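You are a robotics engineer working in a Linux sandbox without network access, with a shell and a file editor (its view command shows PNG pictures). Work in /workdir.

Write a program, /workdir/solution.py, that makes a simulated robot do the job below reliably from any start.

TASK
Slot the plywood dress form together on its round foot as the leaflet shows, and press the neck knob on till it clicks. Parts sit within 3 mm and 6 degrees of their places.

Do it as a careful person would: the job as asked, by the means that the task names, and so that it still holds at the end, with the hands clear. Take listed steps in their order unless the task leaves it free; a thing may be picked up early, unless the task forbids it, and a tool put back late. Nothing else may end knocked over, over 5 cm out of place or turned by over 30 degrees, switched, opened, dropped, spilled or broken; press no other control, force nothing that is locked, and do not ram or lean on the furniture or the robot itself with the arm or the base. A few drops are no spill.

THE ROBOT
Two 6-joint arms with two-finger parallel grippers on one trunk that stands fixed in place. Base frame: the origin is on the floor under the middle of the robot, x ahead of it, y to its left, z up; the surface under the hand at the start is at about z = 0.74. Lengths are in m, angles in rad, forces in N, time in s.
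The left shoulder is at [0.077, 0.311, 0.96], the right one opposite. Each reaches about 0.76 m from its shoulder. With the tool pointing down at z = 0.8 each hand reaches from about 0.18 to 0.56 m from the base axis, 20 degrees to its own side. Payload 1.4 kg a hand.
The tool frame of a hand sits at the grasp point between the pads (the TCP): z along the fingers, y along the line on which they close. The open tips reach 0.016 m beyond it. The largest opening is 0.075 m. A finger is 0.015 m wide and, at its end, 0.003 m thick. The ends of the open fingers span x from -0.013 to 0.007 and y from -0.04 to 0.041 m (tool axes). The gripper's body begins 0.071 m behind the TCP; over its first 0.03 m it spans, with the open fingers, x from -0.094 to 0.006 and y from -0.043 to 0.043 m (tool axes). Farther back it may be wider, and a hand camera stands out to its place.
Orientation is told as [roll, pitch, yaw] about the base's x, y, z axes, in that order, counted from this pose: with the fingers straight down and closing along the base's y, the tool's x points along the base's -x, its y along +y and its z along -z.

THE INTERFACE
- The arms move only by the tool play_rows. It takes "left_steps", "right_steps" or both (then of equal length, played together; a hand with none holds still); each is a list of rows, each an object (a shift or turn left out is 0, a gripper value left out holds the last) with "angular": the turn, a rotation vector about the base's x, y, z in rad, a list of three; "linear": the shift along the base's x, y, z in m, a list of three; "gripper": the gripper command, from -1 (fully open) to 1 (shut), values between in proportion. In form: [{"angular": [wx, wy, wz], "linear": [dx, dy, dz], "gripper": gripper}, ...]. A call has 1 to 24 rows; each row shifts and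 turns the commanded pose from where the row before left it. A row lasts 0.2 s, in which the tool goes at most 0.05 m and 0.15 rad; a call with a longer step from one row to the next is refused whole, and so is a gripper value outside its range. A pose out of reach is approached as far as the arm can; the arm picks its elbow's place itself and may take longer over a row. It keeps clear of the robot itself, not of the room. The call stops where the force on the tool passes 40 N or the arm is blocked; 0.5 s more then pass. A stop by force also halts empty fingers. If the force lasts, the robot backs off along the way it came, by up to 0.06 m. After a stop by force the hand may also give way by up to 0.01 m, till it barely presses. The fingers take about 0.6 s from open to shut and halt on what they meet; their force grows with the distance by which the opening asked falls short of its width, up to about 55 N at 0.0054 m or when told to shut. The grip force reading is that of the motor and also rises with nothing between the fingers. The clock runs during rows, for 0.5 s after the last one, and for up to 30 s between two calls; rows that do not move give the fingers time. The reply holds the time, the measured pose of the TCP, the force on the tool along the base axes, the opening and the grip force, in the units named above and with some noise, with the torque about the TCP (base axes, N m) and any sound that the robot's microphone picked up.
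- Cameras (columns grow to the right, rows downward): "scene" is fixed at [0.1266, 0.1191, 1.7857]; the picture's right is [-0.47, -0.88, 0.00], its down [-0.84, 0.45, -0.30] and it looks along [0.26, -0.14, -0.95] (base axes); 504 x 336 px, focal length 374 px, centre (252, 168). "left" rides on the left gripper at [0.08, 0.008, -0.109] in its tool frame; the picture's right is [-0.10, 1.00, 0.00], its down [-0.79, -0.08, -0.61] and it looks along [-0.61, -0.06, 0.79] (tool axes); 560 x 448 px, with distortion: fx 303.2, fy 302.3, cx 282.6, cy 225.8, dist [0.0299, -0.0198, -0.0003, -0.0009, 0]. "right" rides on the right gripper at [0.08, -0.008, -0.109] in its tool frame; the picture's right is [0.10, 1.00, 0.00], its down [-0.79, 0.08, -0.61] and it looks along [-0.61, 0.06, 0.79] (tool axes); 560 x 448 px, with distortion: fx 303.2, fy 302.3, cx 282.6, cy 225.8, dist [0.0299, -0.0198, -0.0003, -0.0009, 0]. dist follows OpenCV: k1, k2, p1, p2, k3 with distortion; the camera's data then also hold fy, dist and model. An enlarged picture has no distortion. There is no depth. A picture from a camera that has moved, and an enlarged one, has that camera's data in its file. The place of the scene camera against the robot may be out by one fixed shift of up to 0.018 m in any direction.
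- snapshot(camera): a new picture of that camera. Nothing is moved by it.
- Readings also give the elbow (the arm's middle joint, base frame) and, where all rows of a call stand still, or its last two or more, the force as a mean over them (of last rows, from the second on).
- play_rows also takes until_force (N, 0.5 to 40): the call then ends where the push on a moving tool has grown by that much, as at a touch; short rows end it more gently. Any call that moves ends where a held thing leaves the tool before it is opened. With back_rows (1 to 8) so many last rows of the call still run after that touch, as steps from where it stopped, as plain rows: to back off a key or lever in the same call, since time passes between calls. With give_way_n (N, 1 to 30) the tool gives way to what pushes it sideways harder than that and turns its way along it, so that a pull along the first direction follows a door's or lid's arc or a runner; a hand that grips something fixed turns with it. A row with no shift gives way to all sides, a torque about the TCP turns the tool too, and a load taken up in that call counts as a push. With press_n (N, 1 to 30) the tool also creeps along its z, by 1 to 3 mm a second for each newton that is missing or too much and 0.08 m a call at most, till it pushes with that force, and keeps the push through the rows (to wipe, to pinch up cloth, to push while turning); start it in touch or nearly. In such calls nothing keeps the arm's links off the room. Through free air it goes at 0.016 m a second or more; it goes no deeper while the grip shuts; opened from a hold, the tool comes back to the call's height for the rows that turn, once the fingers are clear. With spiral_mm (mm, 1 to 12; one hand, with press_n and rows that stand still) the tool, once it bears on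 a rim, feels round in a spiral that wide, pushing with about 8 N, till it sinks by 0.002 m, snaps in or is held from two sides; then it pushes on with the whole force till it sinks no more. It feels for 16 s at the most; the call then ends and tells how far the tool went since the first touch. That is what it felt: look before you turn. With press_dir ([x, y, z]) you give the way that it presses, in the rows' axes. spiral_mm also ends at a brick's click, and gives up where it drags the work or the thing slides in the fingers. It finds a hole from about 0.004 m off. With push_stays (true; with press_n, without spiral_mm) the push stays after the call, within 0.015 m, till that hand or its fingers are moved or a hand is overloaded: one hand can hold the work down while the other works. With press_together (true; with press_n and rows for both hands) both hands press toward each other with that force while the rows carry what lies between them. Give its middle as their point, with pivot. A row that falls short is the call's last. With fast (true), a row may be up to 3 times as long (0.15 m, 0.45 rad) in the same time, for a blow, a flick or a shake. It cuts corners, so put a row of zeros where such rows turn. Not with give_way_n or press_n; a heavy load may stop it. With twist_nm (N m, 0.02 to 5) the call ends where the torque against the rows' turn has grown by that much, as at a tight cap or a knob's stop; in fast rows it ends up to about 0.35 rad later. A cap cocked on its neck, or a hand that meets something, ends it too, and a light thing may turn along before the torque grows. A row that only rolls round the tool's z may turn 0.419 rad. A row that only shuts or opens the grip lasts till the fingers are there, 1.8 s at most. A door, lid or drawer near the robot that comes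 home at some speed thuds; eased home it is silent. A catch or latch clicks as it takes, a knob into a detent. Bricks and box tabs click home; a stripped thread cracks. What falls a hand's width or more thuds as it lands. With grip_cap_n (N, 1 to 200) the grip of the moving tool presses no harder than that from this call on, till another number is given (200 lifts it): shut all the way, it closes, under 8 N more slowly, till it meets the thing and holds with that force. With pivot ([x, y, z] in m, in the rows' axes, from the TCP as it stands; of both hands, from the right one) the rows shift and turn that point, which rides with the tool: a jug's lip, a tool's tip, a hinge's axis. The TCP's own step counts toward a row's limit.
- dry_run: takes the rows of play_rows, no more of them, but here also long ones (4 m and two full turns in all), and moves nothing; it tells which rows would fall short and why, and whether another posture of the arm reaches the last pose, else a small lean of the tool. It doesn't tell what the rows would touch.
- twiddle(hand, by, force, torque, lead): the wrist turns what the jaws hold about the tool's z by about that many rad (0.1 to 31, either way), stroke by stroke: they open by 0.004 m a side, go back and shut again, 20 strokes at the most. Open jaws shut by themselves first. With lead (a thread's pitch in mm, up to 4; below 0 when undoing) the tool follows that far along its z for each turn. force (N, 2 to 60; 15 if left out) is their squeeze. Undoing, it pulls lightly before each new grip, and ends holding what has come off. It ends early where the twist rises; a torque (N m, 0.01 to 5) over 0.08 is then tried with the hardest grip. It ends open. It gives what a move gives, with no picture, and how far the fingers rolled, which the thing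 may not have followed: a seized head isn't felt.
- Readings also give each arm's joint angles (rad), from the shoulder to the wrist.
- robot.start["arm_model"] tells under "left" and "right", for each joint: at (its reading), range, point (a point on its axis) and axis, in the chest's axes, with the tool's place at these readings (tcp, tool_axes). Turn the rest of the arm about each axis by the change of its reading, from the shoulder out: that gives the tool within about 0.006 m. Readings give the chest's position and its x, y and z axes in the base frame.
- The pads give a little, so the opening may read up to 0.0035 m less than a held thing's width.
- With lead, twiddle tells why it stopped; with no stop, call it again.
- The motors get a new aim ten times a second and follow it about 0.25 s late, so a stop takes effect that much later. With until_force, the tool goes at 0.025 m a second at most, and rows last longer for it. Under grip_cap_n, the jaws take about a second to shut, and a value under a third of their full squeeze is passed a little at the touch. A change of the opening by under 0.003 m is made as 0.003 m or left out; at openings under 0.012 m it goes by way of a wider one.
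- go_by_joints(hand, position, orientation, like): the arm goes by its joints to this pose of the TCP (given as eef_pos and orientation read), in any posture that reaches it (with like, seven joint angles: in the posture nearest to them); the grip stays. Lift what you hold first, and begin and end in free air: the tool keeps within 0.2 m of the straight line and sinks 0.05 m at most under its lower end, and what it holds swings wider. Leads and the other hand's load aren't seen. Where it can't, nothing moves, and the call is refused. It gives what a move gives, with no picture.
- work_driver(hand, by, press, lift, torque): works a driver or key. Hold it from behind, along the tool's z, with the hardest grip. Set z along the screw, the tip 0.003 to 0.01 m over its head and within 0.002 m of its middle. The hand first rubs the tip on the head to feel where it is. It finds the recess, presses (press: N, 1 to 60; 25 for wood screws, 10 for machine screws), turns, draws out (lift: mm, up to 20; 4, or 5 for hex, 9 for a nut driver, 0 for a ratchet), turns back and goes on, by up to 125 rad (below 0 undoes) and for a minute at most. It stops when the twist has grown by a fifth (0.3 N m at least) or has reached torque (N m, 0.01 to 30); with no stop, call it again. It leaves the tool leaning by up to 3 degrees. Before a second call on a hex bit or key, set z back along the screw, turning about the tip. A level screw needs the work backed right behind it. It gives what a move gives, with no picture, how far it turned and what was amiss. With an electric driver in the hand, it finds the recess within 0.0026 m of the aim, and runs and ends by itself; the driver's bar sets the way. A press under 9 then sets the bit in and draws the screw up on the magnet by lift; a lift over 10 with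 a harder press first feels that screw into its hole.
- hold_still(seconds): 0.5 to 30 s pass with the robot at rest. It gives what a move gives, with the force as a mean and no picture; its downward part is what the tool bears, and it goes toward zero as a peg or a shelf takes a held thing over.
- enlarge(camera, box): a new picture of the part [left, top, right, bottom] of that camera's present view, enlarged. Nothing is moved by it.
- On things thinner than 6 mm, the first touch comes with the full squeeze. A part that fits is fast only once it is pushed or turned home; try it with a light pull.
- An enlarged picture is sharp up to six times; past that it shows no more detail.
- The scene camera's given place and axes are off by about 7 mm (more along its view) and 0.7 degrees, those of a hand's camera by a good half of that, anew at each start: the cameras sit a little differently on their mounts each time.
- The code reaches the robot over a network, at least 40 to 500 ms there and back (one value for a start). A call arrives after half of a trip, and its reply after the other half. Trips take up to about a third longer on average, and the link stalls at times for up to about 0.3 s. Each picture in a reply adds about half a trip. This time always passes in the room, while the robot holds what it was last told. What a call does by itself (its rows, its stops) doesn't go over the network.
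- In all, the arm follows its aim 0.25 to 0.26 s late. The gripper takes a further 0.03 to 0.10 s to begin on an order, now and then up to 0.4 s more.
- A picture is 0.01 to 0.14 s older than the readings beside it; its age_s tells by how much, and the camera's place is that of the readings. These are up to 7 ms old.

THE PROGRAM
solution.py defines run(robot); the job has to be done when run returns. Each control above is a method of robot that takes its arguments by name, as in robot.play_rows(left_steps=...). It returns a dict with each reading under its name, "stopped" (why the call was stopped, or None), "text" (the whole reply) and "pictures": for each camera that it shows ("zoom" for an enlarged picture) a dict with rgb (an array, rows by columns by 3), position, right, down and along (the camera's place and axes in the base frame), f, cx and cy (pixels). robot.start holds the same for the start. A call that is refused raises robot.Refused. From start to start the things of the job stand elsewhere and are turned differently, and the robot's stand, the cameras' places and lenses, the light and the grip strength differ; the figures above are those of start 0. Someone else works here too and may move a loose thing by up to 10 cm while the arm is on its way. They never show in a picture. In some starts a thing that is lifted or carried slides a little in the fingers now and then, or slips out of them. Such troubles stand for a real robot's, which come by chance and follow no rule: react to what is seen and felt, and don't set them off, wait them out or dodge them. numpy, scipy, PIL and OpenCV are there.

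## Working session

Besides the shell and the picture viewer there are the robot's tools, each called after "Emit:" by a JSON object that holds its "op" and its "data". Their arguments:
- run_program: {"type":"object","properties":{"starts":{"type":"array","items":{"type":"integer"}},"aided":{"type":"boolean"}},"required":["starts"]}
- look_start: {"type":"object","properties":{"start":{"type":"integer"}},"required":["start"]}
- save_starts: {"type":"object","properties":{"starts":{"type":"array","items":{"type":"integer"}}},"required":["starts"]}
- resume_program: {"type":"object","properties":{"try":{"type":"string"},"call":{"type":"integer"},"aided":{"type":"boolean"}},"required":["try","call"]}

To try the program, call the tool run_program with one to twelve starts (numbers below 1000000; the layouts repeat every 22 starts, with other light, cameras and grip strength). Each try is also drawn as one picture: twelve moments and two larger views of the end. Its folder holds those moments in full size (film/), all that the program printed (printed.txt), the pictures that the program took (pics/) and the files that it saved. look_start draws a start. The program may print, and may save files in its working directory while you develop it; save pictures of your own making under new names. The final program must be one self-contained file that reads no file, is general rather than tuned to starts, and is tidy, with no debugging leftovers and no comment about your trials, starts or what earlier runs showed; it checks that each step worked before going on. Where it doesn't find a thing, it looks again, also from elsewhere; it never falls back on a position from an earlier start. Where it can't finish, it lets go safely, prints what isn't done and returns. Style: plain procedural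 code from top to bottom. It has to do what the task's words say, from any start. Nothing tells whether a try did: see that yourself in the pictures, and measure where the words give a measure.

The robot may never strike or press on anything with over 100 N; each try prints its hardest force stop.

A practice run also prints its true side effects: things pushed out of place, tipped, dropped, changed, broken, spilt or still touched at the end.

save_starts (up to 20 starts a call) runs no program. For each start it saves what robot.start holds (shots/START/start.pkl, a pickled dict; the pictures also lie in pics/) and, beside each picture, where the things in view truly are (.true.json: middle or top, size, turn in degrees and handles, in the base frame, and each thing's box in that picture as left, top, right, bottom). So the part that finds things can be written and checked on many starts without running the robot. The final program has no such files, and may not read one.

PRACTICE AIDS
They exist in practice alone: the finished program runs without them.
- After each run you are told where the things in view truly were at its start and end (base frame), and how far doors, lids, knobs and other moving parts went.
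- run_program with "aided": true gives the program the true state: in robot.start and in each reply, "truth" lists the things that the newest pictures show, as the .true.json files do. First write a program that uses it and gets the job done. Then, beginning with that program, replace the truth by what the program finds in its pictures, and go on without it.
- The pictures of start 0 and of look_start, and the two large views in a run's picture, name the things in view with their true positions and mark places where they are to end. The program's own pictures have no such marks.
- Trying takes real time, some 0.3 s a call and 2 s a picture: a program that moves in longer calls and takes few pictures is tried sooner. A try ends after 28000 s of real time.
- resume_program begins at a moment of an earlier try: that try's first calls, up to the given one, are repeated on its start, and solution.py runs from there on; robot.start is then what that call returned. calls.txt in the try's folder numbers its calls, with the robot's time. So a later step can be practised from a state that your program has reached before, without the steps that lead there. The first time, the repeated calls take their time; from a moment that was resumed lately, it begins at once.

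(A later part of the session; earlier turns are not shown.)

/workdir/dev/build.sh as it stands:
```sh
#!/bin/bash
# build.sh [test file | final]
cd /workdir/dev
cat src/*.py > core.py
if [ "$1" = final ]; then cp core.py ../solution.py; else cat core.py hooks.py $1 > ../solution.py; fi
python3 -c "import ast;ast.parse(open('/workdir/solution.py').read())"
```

Emit:
{"op": "run_program", "data": {"starts": [81000,81001,81002,81003,81004,81005,81006,81007,81008,81009,81010,81011], "aided": false}}

```text
start 81000: the program ran to its end; ended at 1134 s after 696 calls; force stops 0; side effects: none; picture: runs/050_start81000/film.png
truly, at the start (base frame, m): weighted round foot middle [0.576, 0.028, 0.751], turned -31.0 degrees; short skirt panel middle [0.469, 0.255, 0.799], turned -90.0 degrees; tall skirt panel middle [0.624, 0.256, 0.811], turned -90.0 degrees; wide bodice panel middle [0.548, 0.305, 0.792], turned -90.0 degrees; narrow bodice panel middle [0.549, 0.204, 0.78], turned -90.0 degrees; large hoop middle [0.61, -0.215, 0.758], turned -90.0 degrees; middle hoop middle [0.47, -0.267, 0.758], turned -90.0 degrees; small hoop middle [0.5, -0.14, 0.758], turned -90.0 degrees; neck knob middle [0.411, -0.115, 0.761], turned -156.0 degrees; cardboard base middle [0.54, -0.424, 0.745], turned 94.0 degrees; dress panel board middle [0.529, 0.255, 0.75], turned -90.0 degrees
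truly, at the end (base frame, m): weighted round foot middle [0.578, 0.027, 0.751], turned -74.0 degrees; short skirt panel middle [0.578, 0.027, 0.801], turned -164.0 degrees; tall skirt panel middle [0.578, 0.027, 0.813], turned 106.0 degrees; wide bodice panel middle [0.578, 0.027, 0.896], turned -164.0 degrees; narrow bodice panel middle [0.577, 0.03, 0.908], turned -74.0 degrees; large hoop middle [0.577, 0.027, 0.78], turned 11.0 degrees; middle hoop middle [0.577, 0.027, 0.806], turned -26.0 degrees; small hoop middle [0.578, 0.027, 0.83], turned -47.0 degrees; neck knob middle [0.577, 0.027, 0.941], turned -82.0 degrees; cardboard base middle [0.54, -0.424, 0.745], turned 94.0 degrees; dress panel board middle [0.528, 0.255, 0.75], turned -90.0 degrees; dress hoop board middle [0.54, -0.205, 0.748], turned -90.0 degrees
[v0 c0] SAY [('tall skirt', 'carry', 1.0), ('large hoop', 'carry', 0.45)]
[v36 c106] SAY turned -44
[v40 c119] SAY DROP tall skirt [575.76  42.98 929.06]
[v40 c122] setback: the tall skirt slipped out of the fingers
[v51 c182] setback: the tall skirt slipped out of the fingers
[v60 c225] SETDOWN tall skirt [0.35 0.02 0.75] 2
[v61 c240] setback: the left hand has no free way
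[v97 c345] SAY DROP large hoop [ 614.68 -148.55  930.32]
[v97 c348] setback: the large hoop slipped out of the fingers
[v218 c694] done: the knob has clicked
views 218 calls 697 real 1009 sim 1134.3

start 81001: the program ran to its end; ended at 998 s after 614 calls; force stops 0; side effects: none; picture: runs/050_start81001/film.png
truly, at the start (base frame, m): weighted round foot middle [0.586, 0.057, 0.751], turned 4.0 degrees; short skirt panel middle [0.445, 0.296, 0.799], turned -90.0 degrees; tall skirt panel middle [0.6, 0.295, 0.811], turned -90.0 degrees; wide bodice panel middle [0.526, 0.345, 0.792], turned -90.0 degrees; narrow bodice panel middle [0.525, 0.244, 0.78], turned -90.0 degrees; large hoop middle [0.61, -0.215, 0.758], turned -90.0 degrees; middle hoop middle [0.47, -0.267, 0.758], turned -90.0 degrees; small hoop middle [0.5, -0.14, 0.758], turned -90.0 degrees; neck knob middle [0.386, -0.134, 0.757], turned 8.0 degrees; cardboard base middle [0.562, -0.449, 0.745], turned 102.0 degrees; dress panel board middle [0.505, 0.295, 0.75], turned -90.0 degrees; dress hoop board middle [0.54, -0.205, 0.748], turned -90.0 degrees
truly, at the end (base frame, m): weighted round foot middle [0.588, 0.056, 0.751], turned 21.0 degrees; short skirt panel middle [0.588, 0.055, 0.801], turned -69.0 degrees; tall skirt panel middle [0.588, 0.055, 0.813], turned -159.0 degrees; wide bodice panel middle [0.588, 0.055, 0.896], turned -69.0 degrees; narrow bodice panel middle [0.592, 0.056, 0.908], turned -159.0 degrees; large hoop middle [0.589, 0.056, 0.78], turned -42.0 degrees; middle hoop middle [0.588, 0.055, 0.806], turned 98.0 degrees; small hoop middle [0.588, 0.055, 0.83], turned -101.0 degrees; neck knob middle [0.589, 0.055, 0.942],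 turned 132.0 degrees; dress panel board middle [0.505, 0.295, 0.75], turned -90.0 degrees; cardboard base middle [0.562, -0.449, 0.745], turned 102.0 degrees; dress hoop board middle [0.54, -0.205, 0.748], turned -90.0 degrees
[v0 c0] SAY [('tall skirt', 'carry', 0.6), ('large hoop', 'carry', 1.0)]
[v33 c97] SAY turned 12
[v37 c111] SAY DROP tall skirt [600.21 174.43 951.99]
[v37 c114] setback: the tall skirt slipped out of the fingers
[v44 c154] SAY turned 20
[v51 c186] SETDOWN tall skirt [0.35 0.02 0.75] 0
[v90 c286] SAY DROP large hoop [577.12  60.89 894.79]
[v90 c289] setback: the large hoop slipped out of the fingers
[v97 c333] SETDOWN middle hoop [0.35 0.02 0.75] 10
[v193 c611] done: the knob has clicked
views 193 calls 614 real 999 sim 997.8

start 81002: the program ran to its end; ended at 968 s after 588 calls; force stops 0; side effects: none; picture: runs/050_start81002/film.png
truly, at the start (base frame, m): weighted round foot middle [0.527, 0.034, 0.751], turned 111.0 degrees; short skirt panel middle [0.461, 0.29, 0.799], turned -97.0 degrees; tall skirt panel middle [0.615, 0.272, 0.811], turned -97.0 degrees; wide bodice panel middle [0.546, 0.33, 0.792], turned -97.0 degrees; narrow bodice panel middle [0.534, 0.229, 0.78], turned -97.0 degrees; large hoop middle [0.61, -0.215, 0.758], turned -90.0 degrees; middle hoop middle [0.47, -0.267, 0.758], turned -90.0 degrees; small hoop middle [0.5, -0.14, 0.758], turned -90.0 degrees; neck knob middle [0.407, -0.038, 0.753], turned -33.0 degrees; dress hoop board middle [0.54, -0.205, 0.748], turned -90.0 degrees; dress panel board middle [0.52, 0.283, 0.75], turned -97.0 degrees
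truly, at the end (base frame, m): weighted round foot middle [0.528, 0.035, 0.751], turned 110.0 degrees; short skirt panel middle [0.529, 0.035, 0.801], turned -160.0 degrees; tall skirt panel middle [0.529, 0.035, 0.813], turned -70.0 degrees; wide bodice panel middle [0.529, 0.035, 0.896], turned -159.0 degrees; narrow bodice panel middle [0.528, 0.038, 0.908], turned -69.0 degrees; large hoop middle [0.529, 0.035, 0.78], turned -76.0 degrees; middle hoop middle [0.528, 0.034, 0.806], turned -116.0 degrees; small hoop middle [0.529, 0.035, 0.83], turned -33.0 degrees; neck knob middle [0.529, 0.034, 0.942], turned -61.0 degrees; dress panel board middle [0.52, 0.283, 0.75], turned -97.0 degrees; cardboard base middle [0.616, -0.435, 0.745], turned 106.0 degrees; dress hoop board middle [0.54, -0.205, 0.748], turned -90.0 degrees
[v0 c0] SAY [('wide bodice', 'carry', 0.24), ('narrow bodice', 'carry', 0.23)]
[v11 c46] SETDOWN knob [0.35 0.06 0.75] 1
[v59 c175] SETDOWN large hoop [ 0.35 -0.06  0.75] 1
[v116 c329] SAY DROP wide bodice [558.52 328.91 923.58]
[v116 c332] setback: the wide bodice slipped out of the fingers
[v125 c379] SETDOWN wide bodice [0.43 0.1  0.75] 1
[v147 c447] SAY DROP narrow bodice [557.28 225.14 951.31]
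[v147 c450] setback: the narrow bodice slipped out of the fingers
[v187 c585] done: the knob has clicked
views 187 calls 588 real 948 sim 967.8

start 81003: the program ran to its end; ended at 1052 s after 547 calls; force stops 0; side effects: none; picture: runs/050_start81003/film.png
truly, at the start (base frame, m): weighted round foot middle [0.583, 0.029, 0.751], turned -174.0 degrees; short skirt panel middle [0.449, 0.27, 0.799], turned -91.0 degrees; tall skirt panel middle [0.604, 0.267, 0.811], turned -91.0 degrees; wide bodice panel middle [0.53, 0.318, 0.792], turned -91.0 degrees; narrow bodice panel middle [0.528, 0.217, 0.78], turned -91.0 degrees; large hoop middle [0.618, -0.218, 0.758], turned -91.0 degrees; middle hoop middle [0.477, -0.268, 0.758], turned -91.0 degrees; small hoop middle [0.509, -0.142, 0.758], turned -91.0 degrees; neck knob middle [0.396, -0.119, 0.757], turned -169.0 degrees; cardboard base middle [0.557, -0.443, 0.745], turned 100.0 degrees; dress panel board middle [0.509, 0.269, 0.75], turned -91.0 degrees
truly, at the end (base frame, m): weighted round foot middle [0.584, 0.028, 0.751], turned -160.0 degrees; short skirt panel middle [0.584, 0.028, 0.801], turned -71.0 degrees; tall skirt panel middle [0.584, 0.028, 0.813], turned -160.0 degrees; wide bodice panel middle [0.584, 0.028, 0.896], turned -71.0 degrees; narrow bodice panel middle [0.587, 0.03, 0.908], turned -161.0 degrees; large hoop middle [0.584, 0.028, 0.78], turned -44.0 degrees; middle hoop middle [0.584, 0.028, 0.806], turned 126.0 degrees; small hoop middle [0.584, 0.028, 0.83], turned -53.0 degrees; neck knob middle [0.584, 0.028, 0.941], turned -58.0 degrees; dress panel board middle [0.509, 0.269, 0.75], turned -91.0 degrees; cardboard base middle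 [0.557, -0.443, 0.745], turned 100.0 degrees; dress hoop board middle [0.548, -0.207, 0.748], turned -91.0 degrees
[v0 c0] SAY [('narrow bodice', 'carry', 0.35), ('knob', 'carry', 1.0)]
[v30 c87] SAY turned 16
[v83 c226] SETDOWN middle hoop [0.35 0.02 0.75] 14
[v140 c399] SAY DROP narrow bodice [ 524.48  215.94 1021.49]
[v140 c402] setback: the narrow bodice slipped out of the fingers
[v168 c492] SAY DROP knob [578.48  31.73 974.74]
[v168 c495] setback: the knob slipped out of the fingers
[v176 c544] done: the knob has clicked
views 176 calls 547 real 950 sim 1052.0

start 81004: the program ran to its end; ended at 1125 s after 619 calls; force stops 0; side effects: none; picture: runs/050_start81004/film.png
truly, at the start (base frame, m): weighted round foot middle [0.468, 0.034, 0.751], turned 66.0 degrees; short skirt panel middle [0.46, 0.296, 0.799], turned -95.0 degrees; tall skirt panel middle [0.615, 0.282, 0.811], turned -95.0 degrees; wide bodice panel middle [0.544, 0.339, 0.792], turned -95.0 degrees; narrow bodice panel middle [0.536, 0.238, 0.78], turned -95.0 degrees; large hoop middle [0.615, -0.21, 0.758], turned -91.0 degrees; middle hoop middle [0.474, -0.261, 0.758], turned -91.0 degrees; small hoop middle [0.506, -0.134, 0.758], turned -91.0 degrees; neck knob middle [0.547, -0.323, 0.761], turned -170.0 degrees; dress panel board middle [0.52, 0.291, 0.75], turned -95.0 degrees; cardboard base middle [0.566, -0.428, 0.745], turned 91.0 degrees
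truly, at the end (base frame, m): weighted round foot middle [0.469, 0.032, 0.751], turned 84.0 degrees; short skirt panel middle [0.468, 0.032, 0.801], turned -96.0 degrees; tall skirt panel middle [0.468, 0.032, 0.813], turned 174.0 degrees; wide bodice panel middle [0.468, 0.032, 0.896], turned -95.0 degrees; narrow bodice panel middle [0.471, 0.032, 0.908], turned 175.0 degrees; large hoop middle [0.468, 0.032, 0.78], turned -88.0 degrees; middle hoop middle [0.468, 0.032, 0.806], turned -11.0 degrees; small hoop middle [0.468, 0.032, 0.83], turned -43.0 degrees; neck knob middle [0.468, 0.032, 0.941], turned -143.0 degrees; cardboard base middle [0.566, -0.428, 0.745], turned 91.0 degrees; dress panel board middle [0.52, 0.291, 0.75], turned -95.0 degrees; dress hoop board middle [0.545, -0.2, 0.748], turned -91.0 degrees
[v0 c0] SAY [('tall skirt', 'carry', 0.49), ('middle hoop', 'carry', 0.57)]
[v27 c86] SAY turned 20
[v31 c100] SAY DROP tall skirt [569.36 187.54 945.86]
[v31 c103] setback: the tall skirt slipped out of the fingers
[v40 c150] SETDOWN tall skirt [0.35 0.1  0.75] 1
[v73 c246] SETDOWN large hoop [ 0.35 -0.14  0.75] 5
[v95 c316] SAY DROP middle hoop [ 488.01 -167.23  931.33]
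[v95 c319] setback: the middle hoop slipped out of the fingers
[v195 c616] done: the knob has clicked
views 195 calls 619 real 1039 sim 1125.3

start 81005: the program ran to its end; ended at 1063 s after 674 calls; force stops 0; side effects: none; picture: runs/050_start81005/film.png
truly, at the start (base frame, m): weighted round foot middle [0.498, 0.056, 0.751], turned 1.0 degrees; short skirt panel middle [0.47, 0.281, 0.799], turned -93.0 degrees; tall skirt panel middle [0.625, 0.272, 0.811], turned -93.0 degrees; wide bodice panel middle [0.553, 0.327, 0.792], turned -93.0 degrees; narrow bodice panel middle [0.547, 0.225, 0.78], turned -93.0 degrees; large hoop middle [0.6, -0.214, 0.758], turned -91.0 degrees; middle hoop middle [0.459, -0.264, 0.758], turned -91.0 degrees; small hoop middle [0.491, -0.137, 0.758], turned -91.0 degrees; neck knob middle [0.564, -0.043, 0.753], turned 168.0 degrees; dress hoop board middle [0.53, -0.203, 0.748], turned -91.0 degrees; dress panel board middle [0.53, 0.278, 0.75], turned -93.0 degrees
truly, at the end (base frame, m): weighted round foot middle [0.498, 0.056, 0.751], turned 1.0 degrees; short skirt panel middle [0.498, 0.057, 0.801], turned -89.0 degrees; tall skirt panel middle [0.498, 0.056, 0.813], turned -179.0 degrees; wide bodice panel middle [0.498, 0.056, 0.896], turned 91.0 degrees; narrow bodice panel middle [0.501, 0.056, 0.908], turned -179.0 degrees; large hoop middle [0.499, 0.057, 0.78], turned -61.0 degrees; middle hoop middle [0.498, 0.057, 0.806], turned -56.0 degrees; small hoop middle [0.499, 0.056, 0.83], turned -56.0 degrees; neck knob middle [0.498, 0.056, 0.941], turned 103.0 degrees; cardboard base middle [0.507, -0.444, 0.745], turned 97.0 degrees; dress panel board middle [0.53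, 0.274, 0.75], turned -93.0 degrees; dress hoop board middle [0.53, -0.203, 0.748], turned -91.0 degrees
[v0 c0] SAY [('short skirt', 'carry', 0.14), ('wide bodice', 'carry', 0.26)]
[v10 c42] SETDOWN knob [0.35 0.02 0.75] 1
[v16 c63] SAY DROP short skirt [464.08 284.23 866.69]
[v16 c66] setback: the short skirt slipped out of the fingers
[v69 c197] setback: the tall skirt would not go into its seat
[v146 c398] SAY DROP wide bodice [550.58 329.26 944.83]
[v146 c401] setback: the wide bodice slipped out of the fingers
[v152 c443] setback: the fingers did not close on the wide bodice as they should
[v161 c488] SETDOWN wide bodice [ 0.35 -0.06  0.75] 3
[v219 c671] done: the knob has clicked
views 219 calls 674 real 1005 sim 1063.2

start 81006: the program ran to its end; ended at 889 s after 544 calls; force stops 0; side effects: none; picture: runs/050_start81006/film.png
truly, at the start (base frame, m): weighted round foot middle [0.538, 0.026, 0.751], turned -83.0 degrees; short skirt panel middle [0.438, 0.265, 0.799], turned -81.0 degrees; tall skirt panel middle [0.591, 0.29, 0.811], turned -81.0 degrees; wide bodice panel middle [0.508, 0.327, 0.792], turned -81.0 degrees; narrow bodice panel middle [0.525, 0.227, 0.78], turned -81.0 degrees; large hoop middle [0.618, -0.217, 0.758], turned -91.0 degrees; middle hoop middle [0.477, -0.267, 0.758], turned -91.0 degrees; small hoop middle [0.509, -0.14, 0.758], turned -91.0 degrees; neck knob middle [0.465, -0.198, 0.761], turned -95.0 degrees; cardboard base middle [0.496, -0.439, 0.745], turned 89.0 degrees; dress panel board middle [0.497, 0.275, 0.75], turned -81.0 degrees; dress hoop board middle [0.548, -0.206, 0.748], turned -91.0 degrees
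truly, at the end (base frame, m): weighted round foot middle [0.538, 0.026, 0.751], turned -83.0 degrees; short skirt panel middle [0.539, 0.026, 0.801], turned -83.0 degrees; tall skirt panel middle [0.539, 0.026, 0.813], turned -173.0 degrees; wide bodice panel middle [0.539, 0.026, 0.896], turned -84.0 degrees; narrow bodice panel middle [0.542, 0.026, 0.908], turned -174.0 degrees; large hoop middle [0.538, 0.026, 0.78], turned -116.0 degrees; middle hoop middle [0.538, 0.026, 0.806], turned -117.0 degrees; small hoop middle [0.539, 0.026, 0.83], turned -86.0 degrees; neck knob middle [0.539, 0.026, 0.941], turned -79.0 degrees; cardboard base middle [0.496, -0.439, 0.745], turned 89.0 degrees; dress panel board middle [0.497, 0.274, 0.75], turned -81.0 degrees; dress hoop board middle [0.548, -0.206, 0.748], turned -91.0 degrees
[v0 c0] SAY [('short skirt', 'carry', 0.57), ('small hoop', 'carry', 0.39)]
[v14 c42] SAY DROP short skirt [508.66 147.71 884.42]
[v14 c45] setback: the short skirt slipped out of the fingers
[v100 c304] SAY DROP small hoop [ 510.48 -115.11  931.46]
[v100 c307] setback: the small hoop slipped out of the fingers
[v173 c541] done: the knob has clicked
views 173 calls 544 real 857 sim 888.7

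start 81007: the program ran to its end; ended at 1043 s after 603 calls; force stops 0; side effects: none; picture: runs/050_start81007/film.png
truly, at the start (base frame, m): weighted round foot middle [0.466, 0.088, 0.751], turned 70.0 degrees; short skirt panel middle [0.474, 0.344, 0.799], turned -101.0 degrees; tall skirt panel middle [0.626, 0.313, 0.811], turned -101.0 degrees; wide bodice panel middle [0.562, 0.377, 0.792], turned -101.0 degrees; narrow bodice panel middle [0.542, 0.278, 0.78], turned -101.0 degrees; large hoop middle [0.61, -0.165, 0.758], turned -90.0 degrees; middle hoop middle [0.47, -0.217, 0.758], turned -90.0 degrees; small hoop middle [0.5, -0.09, 0.758], turned -90.0 degrees; neck knob middle [0.444, -0.017, 0.757], turned 72.0 degrees; cardboard base middle [0.578, -0.386, 0.745], turned 81.0 degrees; dress panel board middle [0.532, 0.332, 0.75], turned -101.0 degrees
truly, at the end (base frame, m): weighted round foot middle [0.468, 0.088, 0.751], turned 89.0 degrees; short skirt panel middle [0.468, 0.088, 0.801], turned -91.0 degrees; tall skirt panel middle [0.468, 0.088, 0.813], turned 179.0 degrees; wide bodice panel middle [0.468, 0.088, 0.896], turned -91.0 degrees; narrow bodice panel middle [0.472, 0.089, 0.908], turned 179.0 degrees; large hoop middle [0.468, 0.089, 0.78], turned -75.0 degrees; middle hoop middle [0.467, 0.088, 0.806], turned 30.0 degrees; small hoop middle [0.468, 0.088, 0.83], turned -45.0 degrees; neck knob middle [0.468, 0.089, 0.941], turned 28.0 degrees; dress panel board middle [0.532, 0.332, 0.75], turned -101.0 degrees; cardboard base middle [0.578, -0.386, 0.745], turned 81.0 degrees; dress hoop board middle [0.54, -0.155, 0.748], turned -90.0 degrees
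[v0 c0] SAY [('tall skirt', 'carry', 0.14), ('narrow bodice', 'carry', 0.2)]
[v12 c45] SETDOWN knob [0.35 0.02 0.75] 1
[v34 c117] SAY turned 20
[v38 c131] SAY DROP tall skirt [624.2  314.84 900.57]
[v38 c134] setback: the tall skirt slipped out of the fingers
[v143 c433] SAY DROP narrow bodice [552.34 279.57 909.08]
[v143 c436] setback: the narrow bodice slipped out of the fingers
[v193 c600] done: the knob has clicked
views 193 calls 603 real 971 sim 1042.9

start 81008: the program ran to its end; ended at 1188 s after 729 calls; force stops 0; side effects: none; picture: runs/050_start81008/film.png
truly, at the start (base frame, m): weighted round foot middle [0.578, 0.062, 0.751], turned 7.0 degrees; short skirt panel middle [0.442, 0.299, 0.799], turned -84.0 degrees; tall skirt panel middle [0.596, 0.316, 0.811], turned -84.0 degrees; wide bodice panel middle [0.516, 0.358, 0.792], turned -84.0 degrees; narrow bodice panel middle [0.527, 0.257, 0.78], turned -84.0 degrees; large hoop middle [0.61, -0.165, 0.758], turned -90.0 degrees; middle hoop middle [0.47, -0.217, 0.758], turned -90.0 degrees; small hoop middle [0.5, -0.09, 0.758], turned -90.0 degrees; dress hoop board middle [0.54, -0.155, 0.748], turned -90.0 degrees; dress panel board middle [0.502, 0.306, 0.75], turned -84.0 degrees; cardboard base middle [0.575, -0.398, 0.745], turned 71.0 degrees
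truly, at the end (base frame, m): weighted round foot middle [0.586, 0.059, 0.751], turned 5.0 degrees; short skirt panel middle [0.586, 0.059, 0.801], turned 5.0 degrees; tall skirt panel middle [0.586, 0.059, 0.813], turned -85.0 degrees; wide bodice panel middle [0.586, 0.059, 0.896], turned -174.0 degrees; narrow bodice panel middle [0.586, 0.062, 0.908], turned -84.0 degrees; large hoop middle [0.587, 0.059, 0.78], turned -39.0 degrees; middle hoop middle [0.585, 0.059, 0.806], turned -40.0 degrees; small hoop middle [0.586, 0.059, 0.83], turned -122.0 degrees; neck knob middle [0.586, 0.058, 0.941], turned 107.0 degrees; dress panel board middle [0.502, 0.306, 0.75], turned -84.0 degrees; cardboard base middle [0.575, -0.398, 0.745], turned 71.0 degrees; dress hoop board middle [0.54, -0.155, 0.748], turned -90.0 degrees
[v0 c0] SAY [('short skirt', 'carry', 0.72), ('narrow bodice', 'carry', 0.09)]
[v11 c43] SAY DROP short skirt [566.25 120.57 925.42]
[v11 c46] setback: the short skirt slipped out of the fingers
[v16 c83] SAY PUSH short skirt [0.49 0.14 0.75] left [-0.08 -0.03  0.  ]
[v21 c115] setback: the fingers did not close on the short skirt as they should
[v175 c525] SAY DROP narrow bodice [529.93 255.17 846.16]
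[v175 c528] setback: the narrow bodice slipped out of the fingers
[v184 c570] SETDOWN narrow bodice [0.35 0.06 0.74] 1
[v231 c726] done: the knob has clicked
views 231 calls 729 real 1050 sim 1188.0

start 81009: the program ran to its end; ended at 1241 s after 734 calls; force stops 0; side effects: none; picture: runs/050_start81009/film.png
truly, at the start (base frame, m): weighted round foot middle [0.565, -0.014, 0.751], turned -140.0 degrees; short skirt panel middle [0.467, 0.247, 0.799], turned -91.0 degrees; tall skirt panel middle [0.622, 0.243, 0.811], turned -91.0 degrees; wide bodice panel middle [0.548, 0.295, 0.792], turned -91.0 degrees; narrow bodice panel middle [0.546, 0.193, 0.78], turned -91.0 degrees; large hoop middle [0.61, -0.265, 0.758], turned -90.0 degrees; middle hoop middle [0.47, -0.317, 0.758], turned -90.0 degrees; small hoop middle [0.5, -0.19, 0.758], turned -90.0 degrees; neck knob middle [0.566, -0.375, 0.761], turned -32.0 degrees; dress hoop board middle [0.54, -0.255, 0.748], turned -90.0 degrees; dress panel board middle [0.527, 0.245, 0.75], turned -91.0 degrees; cardboard base middle [0.522, -0.496, 0.745], turned 78.0 degrees
truly, at the end (base frame, m): weighted round foot middle [0.569, -0.015, 0.751], turned -166.0 degrees; short skirt panel middle [0.57, -0.014, 0.801], turned 14.0 degrees; tall skirt panel middle [0.569, -0.014, 0.813], turned -76.0 degrees; wide bodice panel middle [0.57, -0.014, 0.896], turned -166.0 degrees; narrow bodice panel middle [0.569, -0.01, 0.908], turned -77.0 degrees; large hoop middle [0.569, -0.014, 0.78], turned -49.0 degrees; middle hoop middle [0.569, -0.015, 0.806], turned -108.0 degrees; small hoop middle [0.569, -0.013, 0.83], turned -54.0 degrees; neck knob middle [0.57, -0.014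, 0.942], turned 33.0 degrees; cardboard base middle [0.522, -0.496, 0.745], turned 78.0 degrees; dress panel board middle [0.527, 0.245, 0.75], turned -91.0 degrees; dress hoop board middle [0.54, -0.255, 0.748], turned -90.0 degrees
[v0 c0] SAY [('short skirt', 'carry', 0.08), ('narrow bodice', 'carry', 0.43)]
[v17 c61] SAY DROP short skirt [461.51 250.75 869.18]
[v17 c64] setback: the short skirt slipped out of the fingers
[v26 c106] SETDOWN short skirt [0.35 0.02 0.75] 1
[v48 c183] SAY turned -28
[v161 c483] SAY DROP narrow bodice [ 556.19  159.76 1023.46]
[v161 c486] setback: the narrow bodice slipped out of the fingers
[v167 c529] setback: the fingers did not close on the narrow bodice as they should
[v176 c577] SETDOWN narrow bodice [ 0.35 -0.06  0.75] 8
[v225 c731] done: the knob has clicked
views 225 calls 734 real 1066 sim 1241.2

start 81010: the program ran to its end; ended at 1162 s after 572 calls; force stops 0; side effects: none; picture: runs/050_start81010/film.png
truly, at the start (base frame, m): weighted round foot middle [0.461, 0.086, 0.751], turned 167.0 degrees; short skirt panel middle [0.457, 0.322, 0.799], turned -90.0 degrees; tall skirt panel middle [0.612, 0.323, 0.811], turned -90.0 degrees; wide bodice panel middle [0.536, 0.372, 0.792], turned -90.0 degrees; narrow bodice panel middle [0.537, 0.271, 0.78], turned -90.0 degrees; large hoop middle [0.61, -0.165, 0.758], turned -90.0 degrees; middle hoop middle [0.47, -0.217, 0.758], turned -90.0 degrees; small hoop middle [0.5, -0.09, 0.758], turned -90.0 degrees; neck knob middle [0.441, 0.006, 0.753], turned 156.0 degrees; dress hoop board middle [0.54, -0.155, 0.748], turned -90.0 degrees; dress panel board middle [0.517, 0.322, 0.75], turned -90.0 degrees
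truly, at the end (base frame, m): weighted round foot middle [0.463, 0.086, 0.751], turned 177.0 degrees; short skirt panel middle [0.463, 0.086, 0.801], turned -93.0 degrees; tall skirt panel middle [0.463, 0.086, 0.813], turned 177.0 degrees; wide bodice panel middle [0.463, 0.086, 0.896], turned -93.0 degrees; narrow bodice panel middle [0.466, 0.086, 0.908], turned 177.0 degrees; large hoop middle [0.463, 0.087, 0.78], turned -65.0 degrees; middle hoop middle [0.462, 0.086, 0.806], turned 30.0 degrees; small hoop middle [0.462, 0.086, 0.83], turned -45.0 degrees; neck knob middle [0.462, 0.086, 0.941], turned -15.0 degrees; cardboard base middle [0.516, -0.401, 0.745], turned 75.0 degrees; dress panel board middle [0.516, 0.322, 0.75], turned -90.0 degrees; dress hoop board middle [0.54, -0.155, 0.748], turned -90.0 degrees
[v0 c0] SAY [('small hoop', 'carry', 1.0), ('narrow bodice', 'carry', 0.28)]
[v9 c40] SETDOWN knob [ 0.35 -0.02  0.75] 1
[v29 c107] SAY turned 12
[v110 c314] SAY DROP small hoop [471.48  87.92 899.49]
[v110 c317] setback: the small hoop slipped out of the fingers
[v131 c396] SAY DROP narrow bodice [556.88 268.16 971.92]
[v131 c399] setback: the narrow bodice slipped out of the fingers
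[v151 c467] setback: the knob is not where it was
[v175 c569] done: the knob has clicked
views 175 calls 572 real 952 sim 1162.1

start 81011: the program ran to its end; ended at 1242 s after 674 calls; force stops 0; side effects: none; picture: runs/050_start81011/film.png
truly, at the start (base frame, m): weighted round foot middle [0.487, 0.07, 0.751], turned 27.0 degrees; short skirt panel middle [0.449, 0.313, 0.799], turned -73.0 degrees; tall skirt panel middle [0.597, 0.358, 0.811], turned -73.0 degrees; wide bodice panel middle [0.511, 0.384, 0.792], turned -73.0 degrees; narrow bodice panel middle [0.54, 0.287, 0.78], turned -73.0 degrees; large hoop middle [0.622, -0.167, 0.758], turned -90.0 degrees; middle hoop middle [0.482, -0.219, 0.758], turned -90.0 degrees; small hoop middle [0.512, -0.092, 0.758], turned -90.0 degrees; neck knob middle [0.363, -0.184, 0.753], turned 105.0 degrees; cardboard base middle [0.539, -0.407, 0.745], turned 100.0 degrees; dress panel board middle [0.506, 0.331, 0.75], turned -73.0 degrees; dress hoop board middle [0.552, -0.157, 0.748], turned -90.0 degrees
truly, at the end (base frame, m): weighted round foot middle [0.487, 0.069, 0.751], turned 26.0 degrees; short skirt panel middle [0.488, 0.069, 0.801], turned -154.0 degrees; tall skirt panel middle [0.488, 0.069, 0.813], turned -63.0 degrees; wide bodice panel middle [0.488, 0.069, 0.896], turned -153.0 degrees; narrow bodice panel middle [0.487, 0.072, 0.908], turned -63.0 degrees; large hoop middle [0.487, 0.068, 0.78], turned -31.0 degrees; middle hoop middle [0.488, 0.07, 0.806], turned -101.0 degrees; small hoop middle [0.488, 0.069, 0.83], turned -22.0 degrees; neck knob middle [0.488, 0.069, 0.942], turned 137.0 degrees; dress panel board middle [0.506, 0.331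, 0.75], turned -73.0 degrees; cardboard base middle [0.539, -0.407, 0.745], turned 100.0 degrees; dress hoop board middle [0.552, -0.157, 0.748], turned -90.0 degrees
[v0 c0] SAY [('wide bodice', 'carry', 0.68), ('knob', 'carry', 1.0)]
[v14 c52] SETDOWN knob [0.35 0.1  0.75] 2
[v121 c351] SAY DROP wide bodice [519.87 188.57 963.2 ]
[v121 c354] setback: the wide bodice slipped out of the fingers
[v130 c396] SETDOWN wide bodice [0.35 0.18 0.74] 1
[v174 c532] SAY DROP knob [492.56  63.25 973.15]
[v174 c535] setback: the knob slipped out of the fingers
[v185 c590] SETDOWN knob [ 0.35 -0.02  0.76] 11
[v206 c671] done: the knob has clicked
views 206 calls 674 real 1081 sim 1241.8
```

```bash
cd /workdir/dev; mkdir -p src_050; cp src/*.py src_050/; ./build.sh final; cd ..; wc -l solution.py; echo long: $(awk 'length>120' solution.py | wc -l); grep -cE "open\(|pickle|truth|_S\[" solution.py; grep -nE "^\s*#" solution.py | grep -v -- '-----' | cut -c1-150; md5sum solution.py
```

```text
2027 solution.py
long: 0
0
225:# The outline of the rail that a panel stands in, and those of the two blocks under a hoop with a margin.
229:# Hues as the logarithms of red over green and of green over blue, then the tolerance of each.
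257:# Cross-sections of a finger in the tool's frame: z, far x, near x, inner and outer y from the pad.
261:# The camera, its stalk, the housing and the wrist as balls: x, y, z, radius.
1073:# Spots that together show the table in front of the robot, and those beside it to which a thing may roll.
1341:# In the leaflet's order: what each part sits on, how high and turned how far, and the heights above
1342:# that seat at which it is lined up anew because another pair of edges is about to meet.
1353:# The point between the pads as its distance from the part's axis and its height, and the width there.
1357:# The heights from which on a panel's edges run parallel, with a margin: there it is held when it lies flat.
1359:# Further heights and widths at which a panel can be taken out of an awkward place.
e5c2aa3a4fe394e799cda39a02612884  solution.py
```

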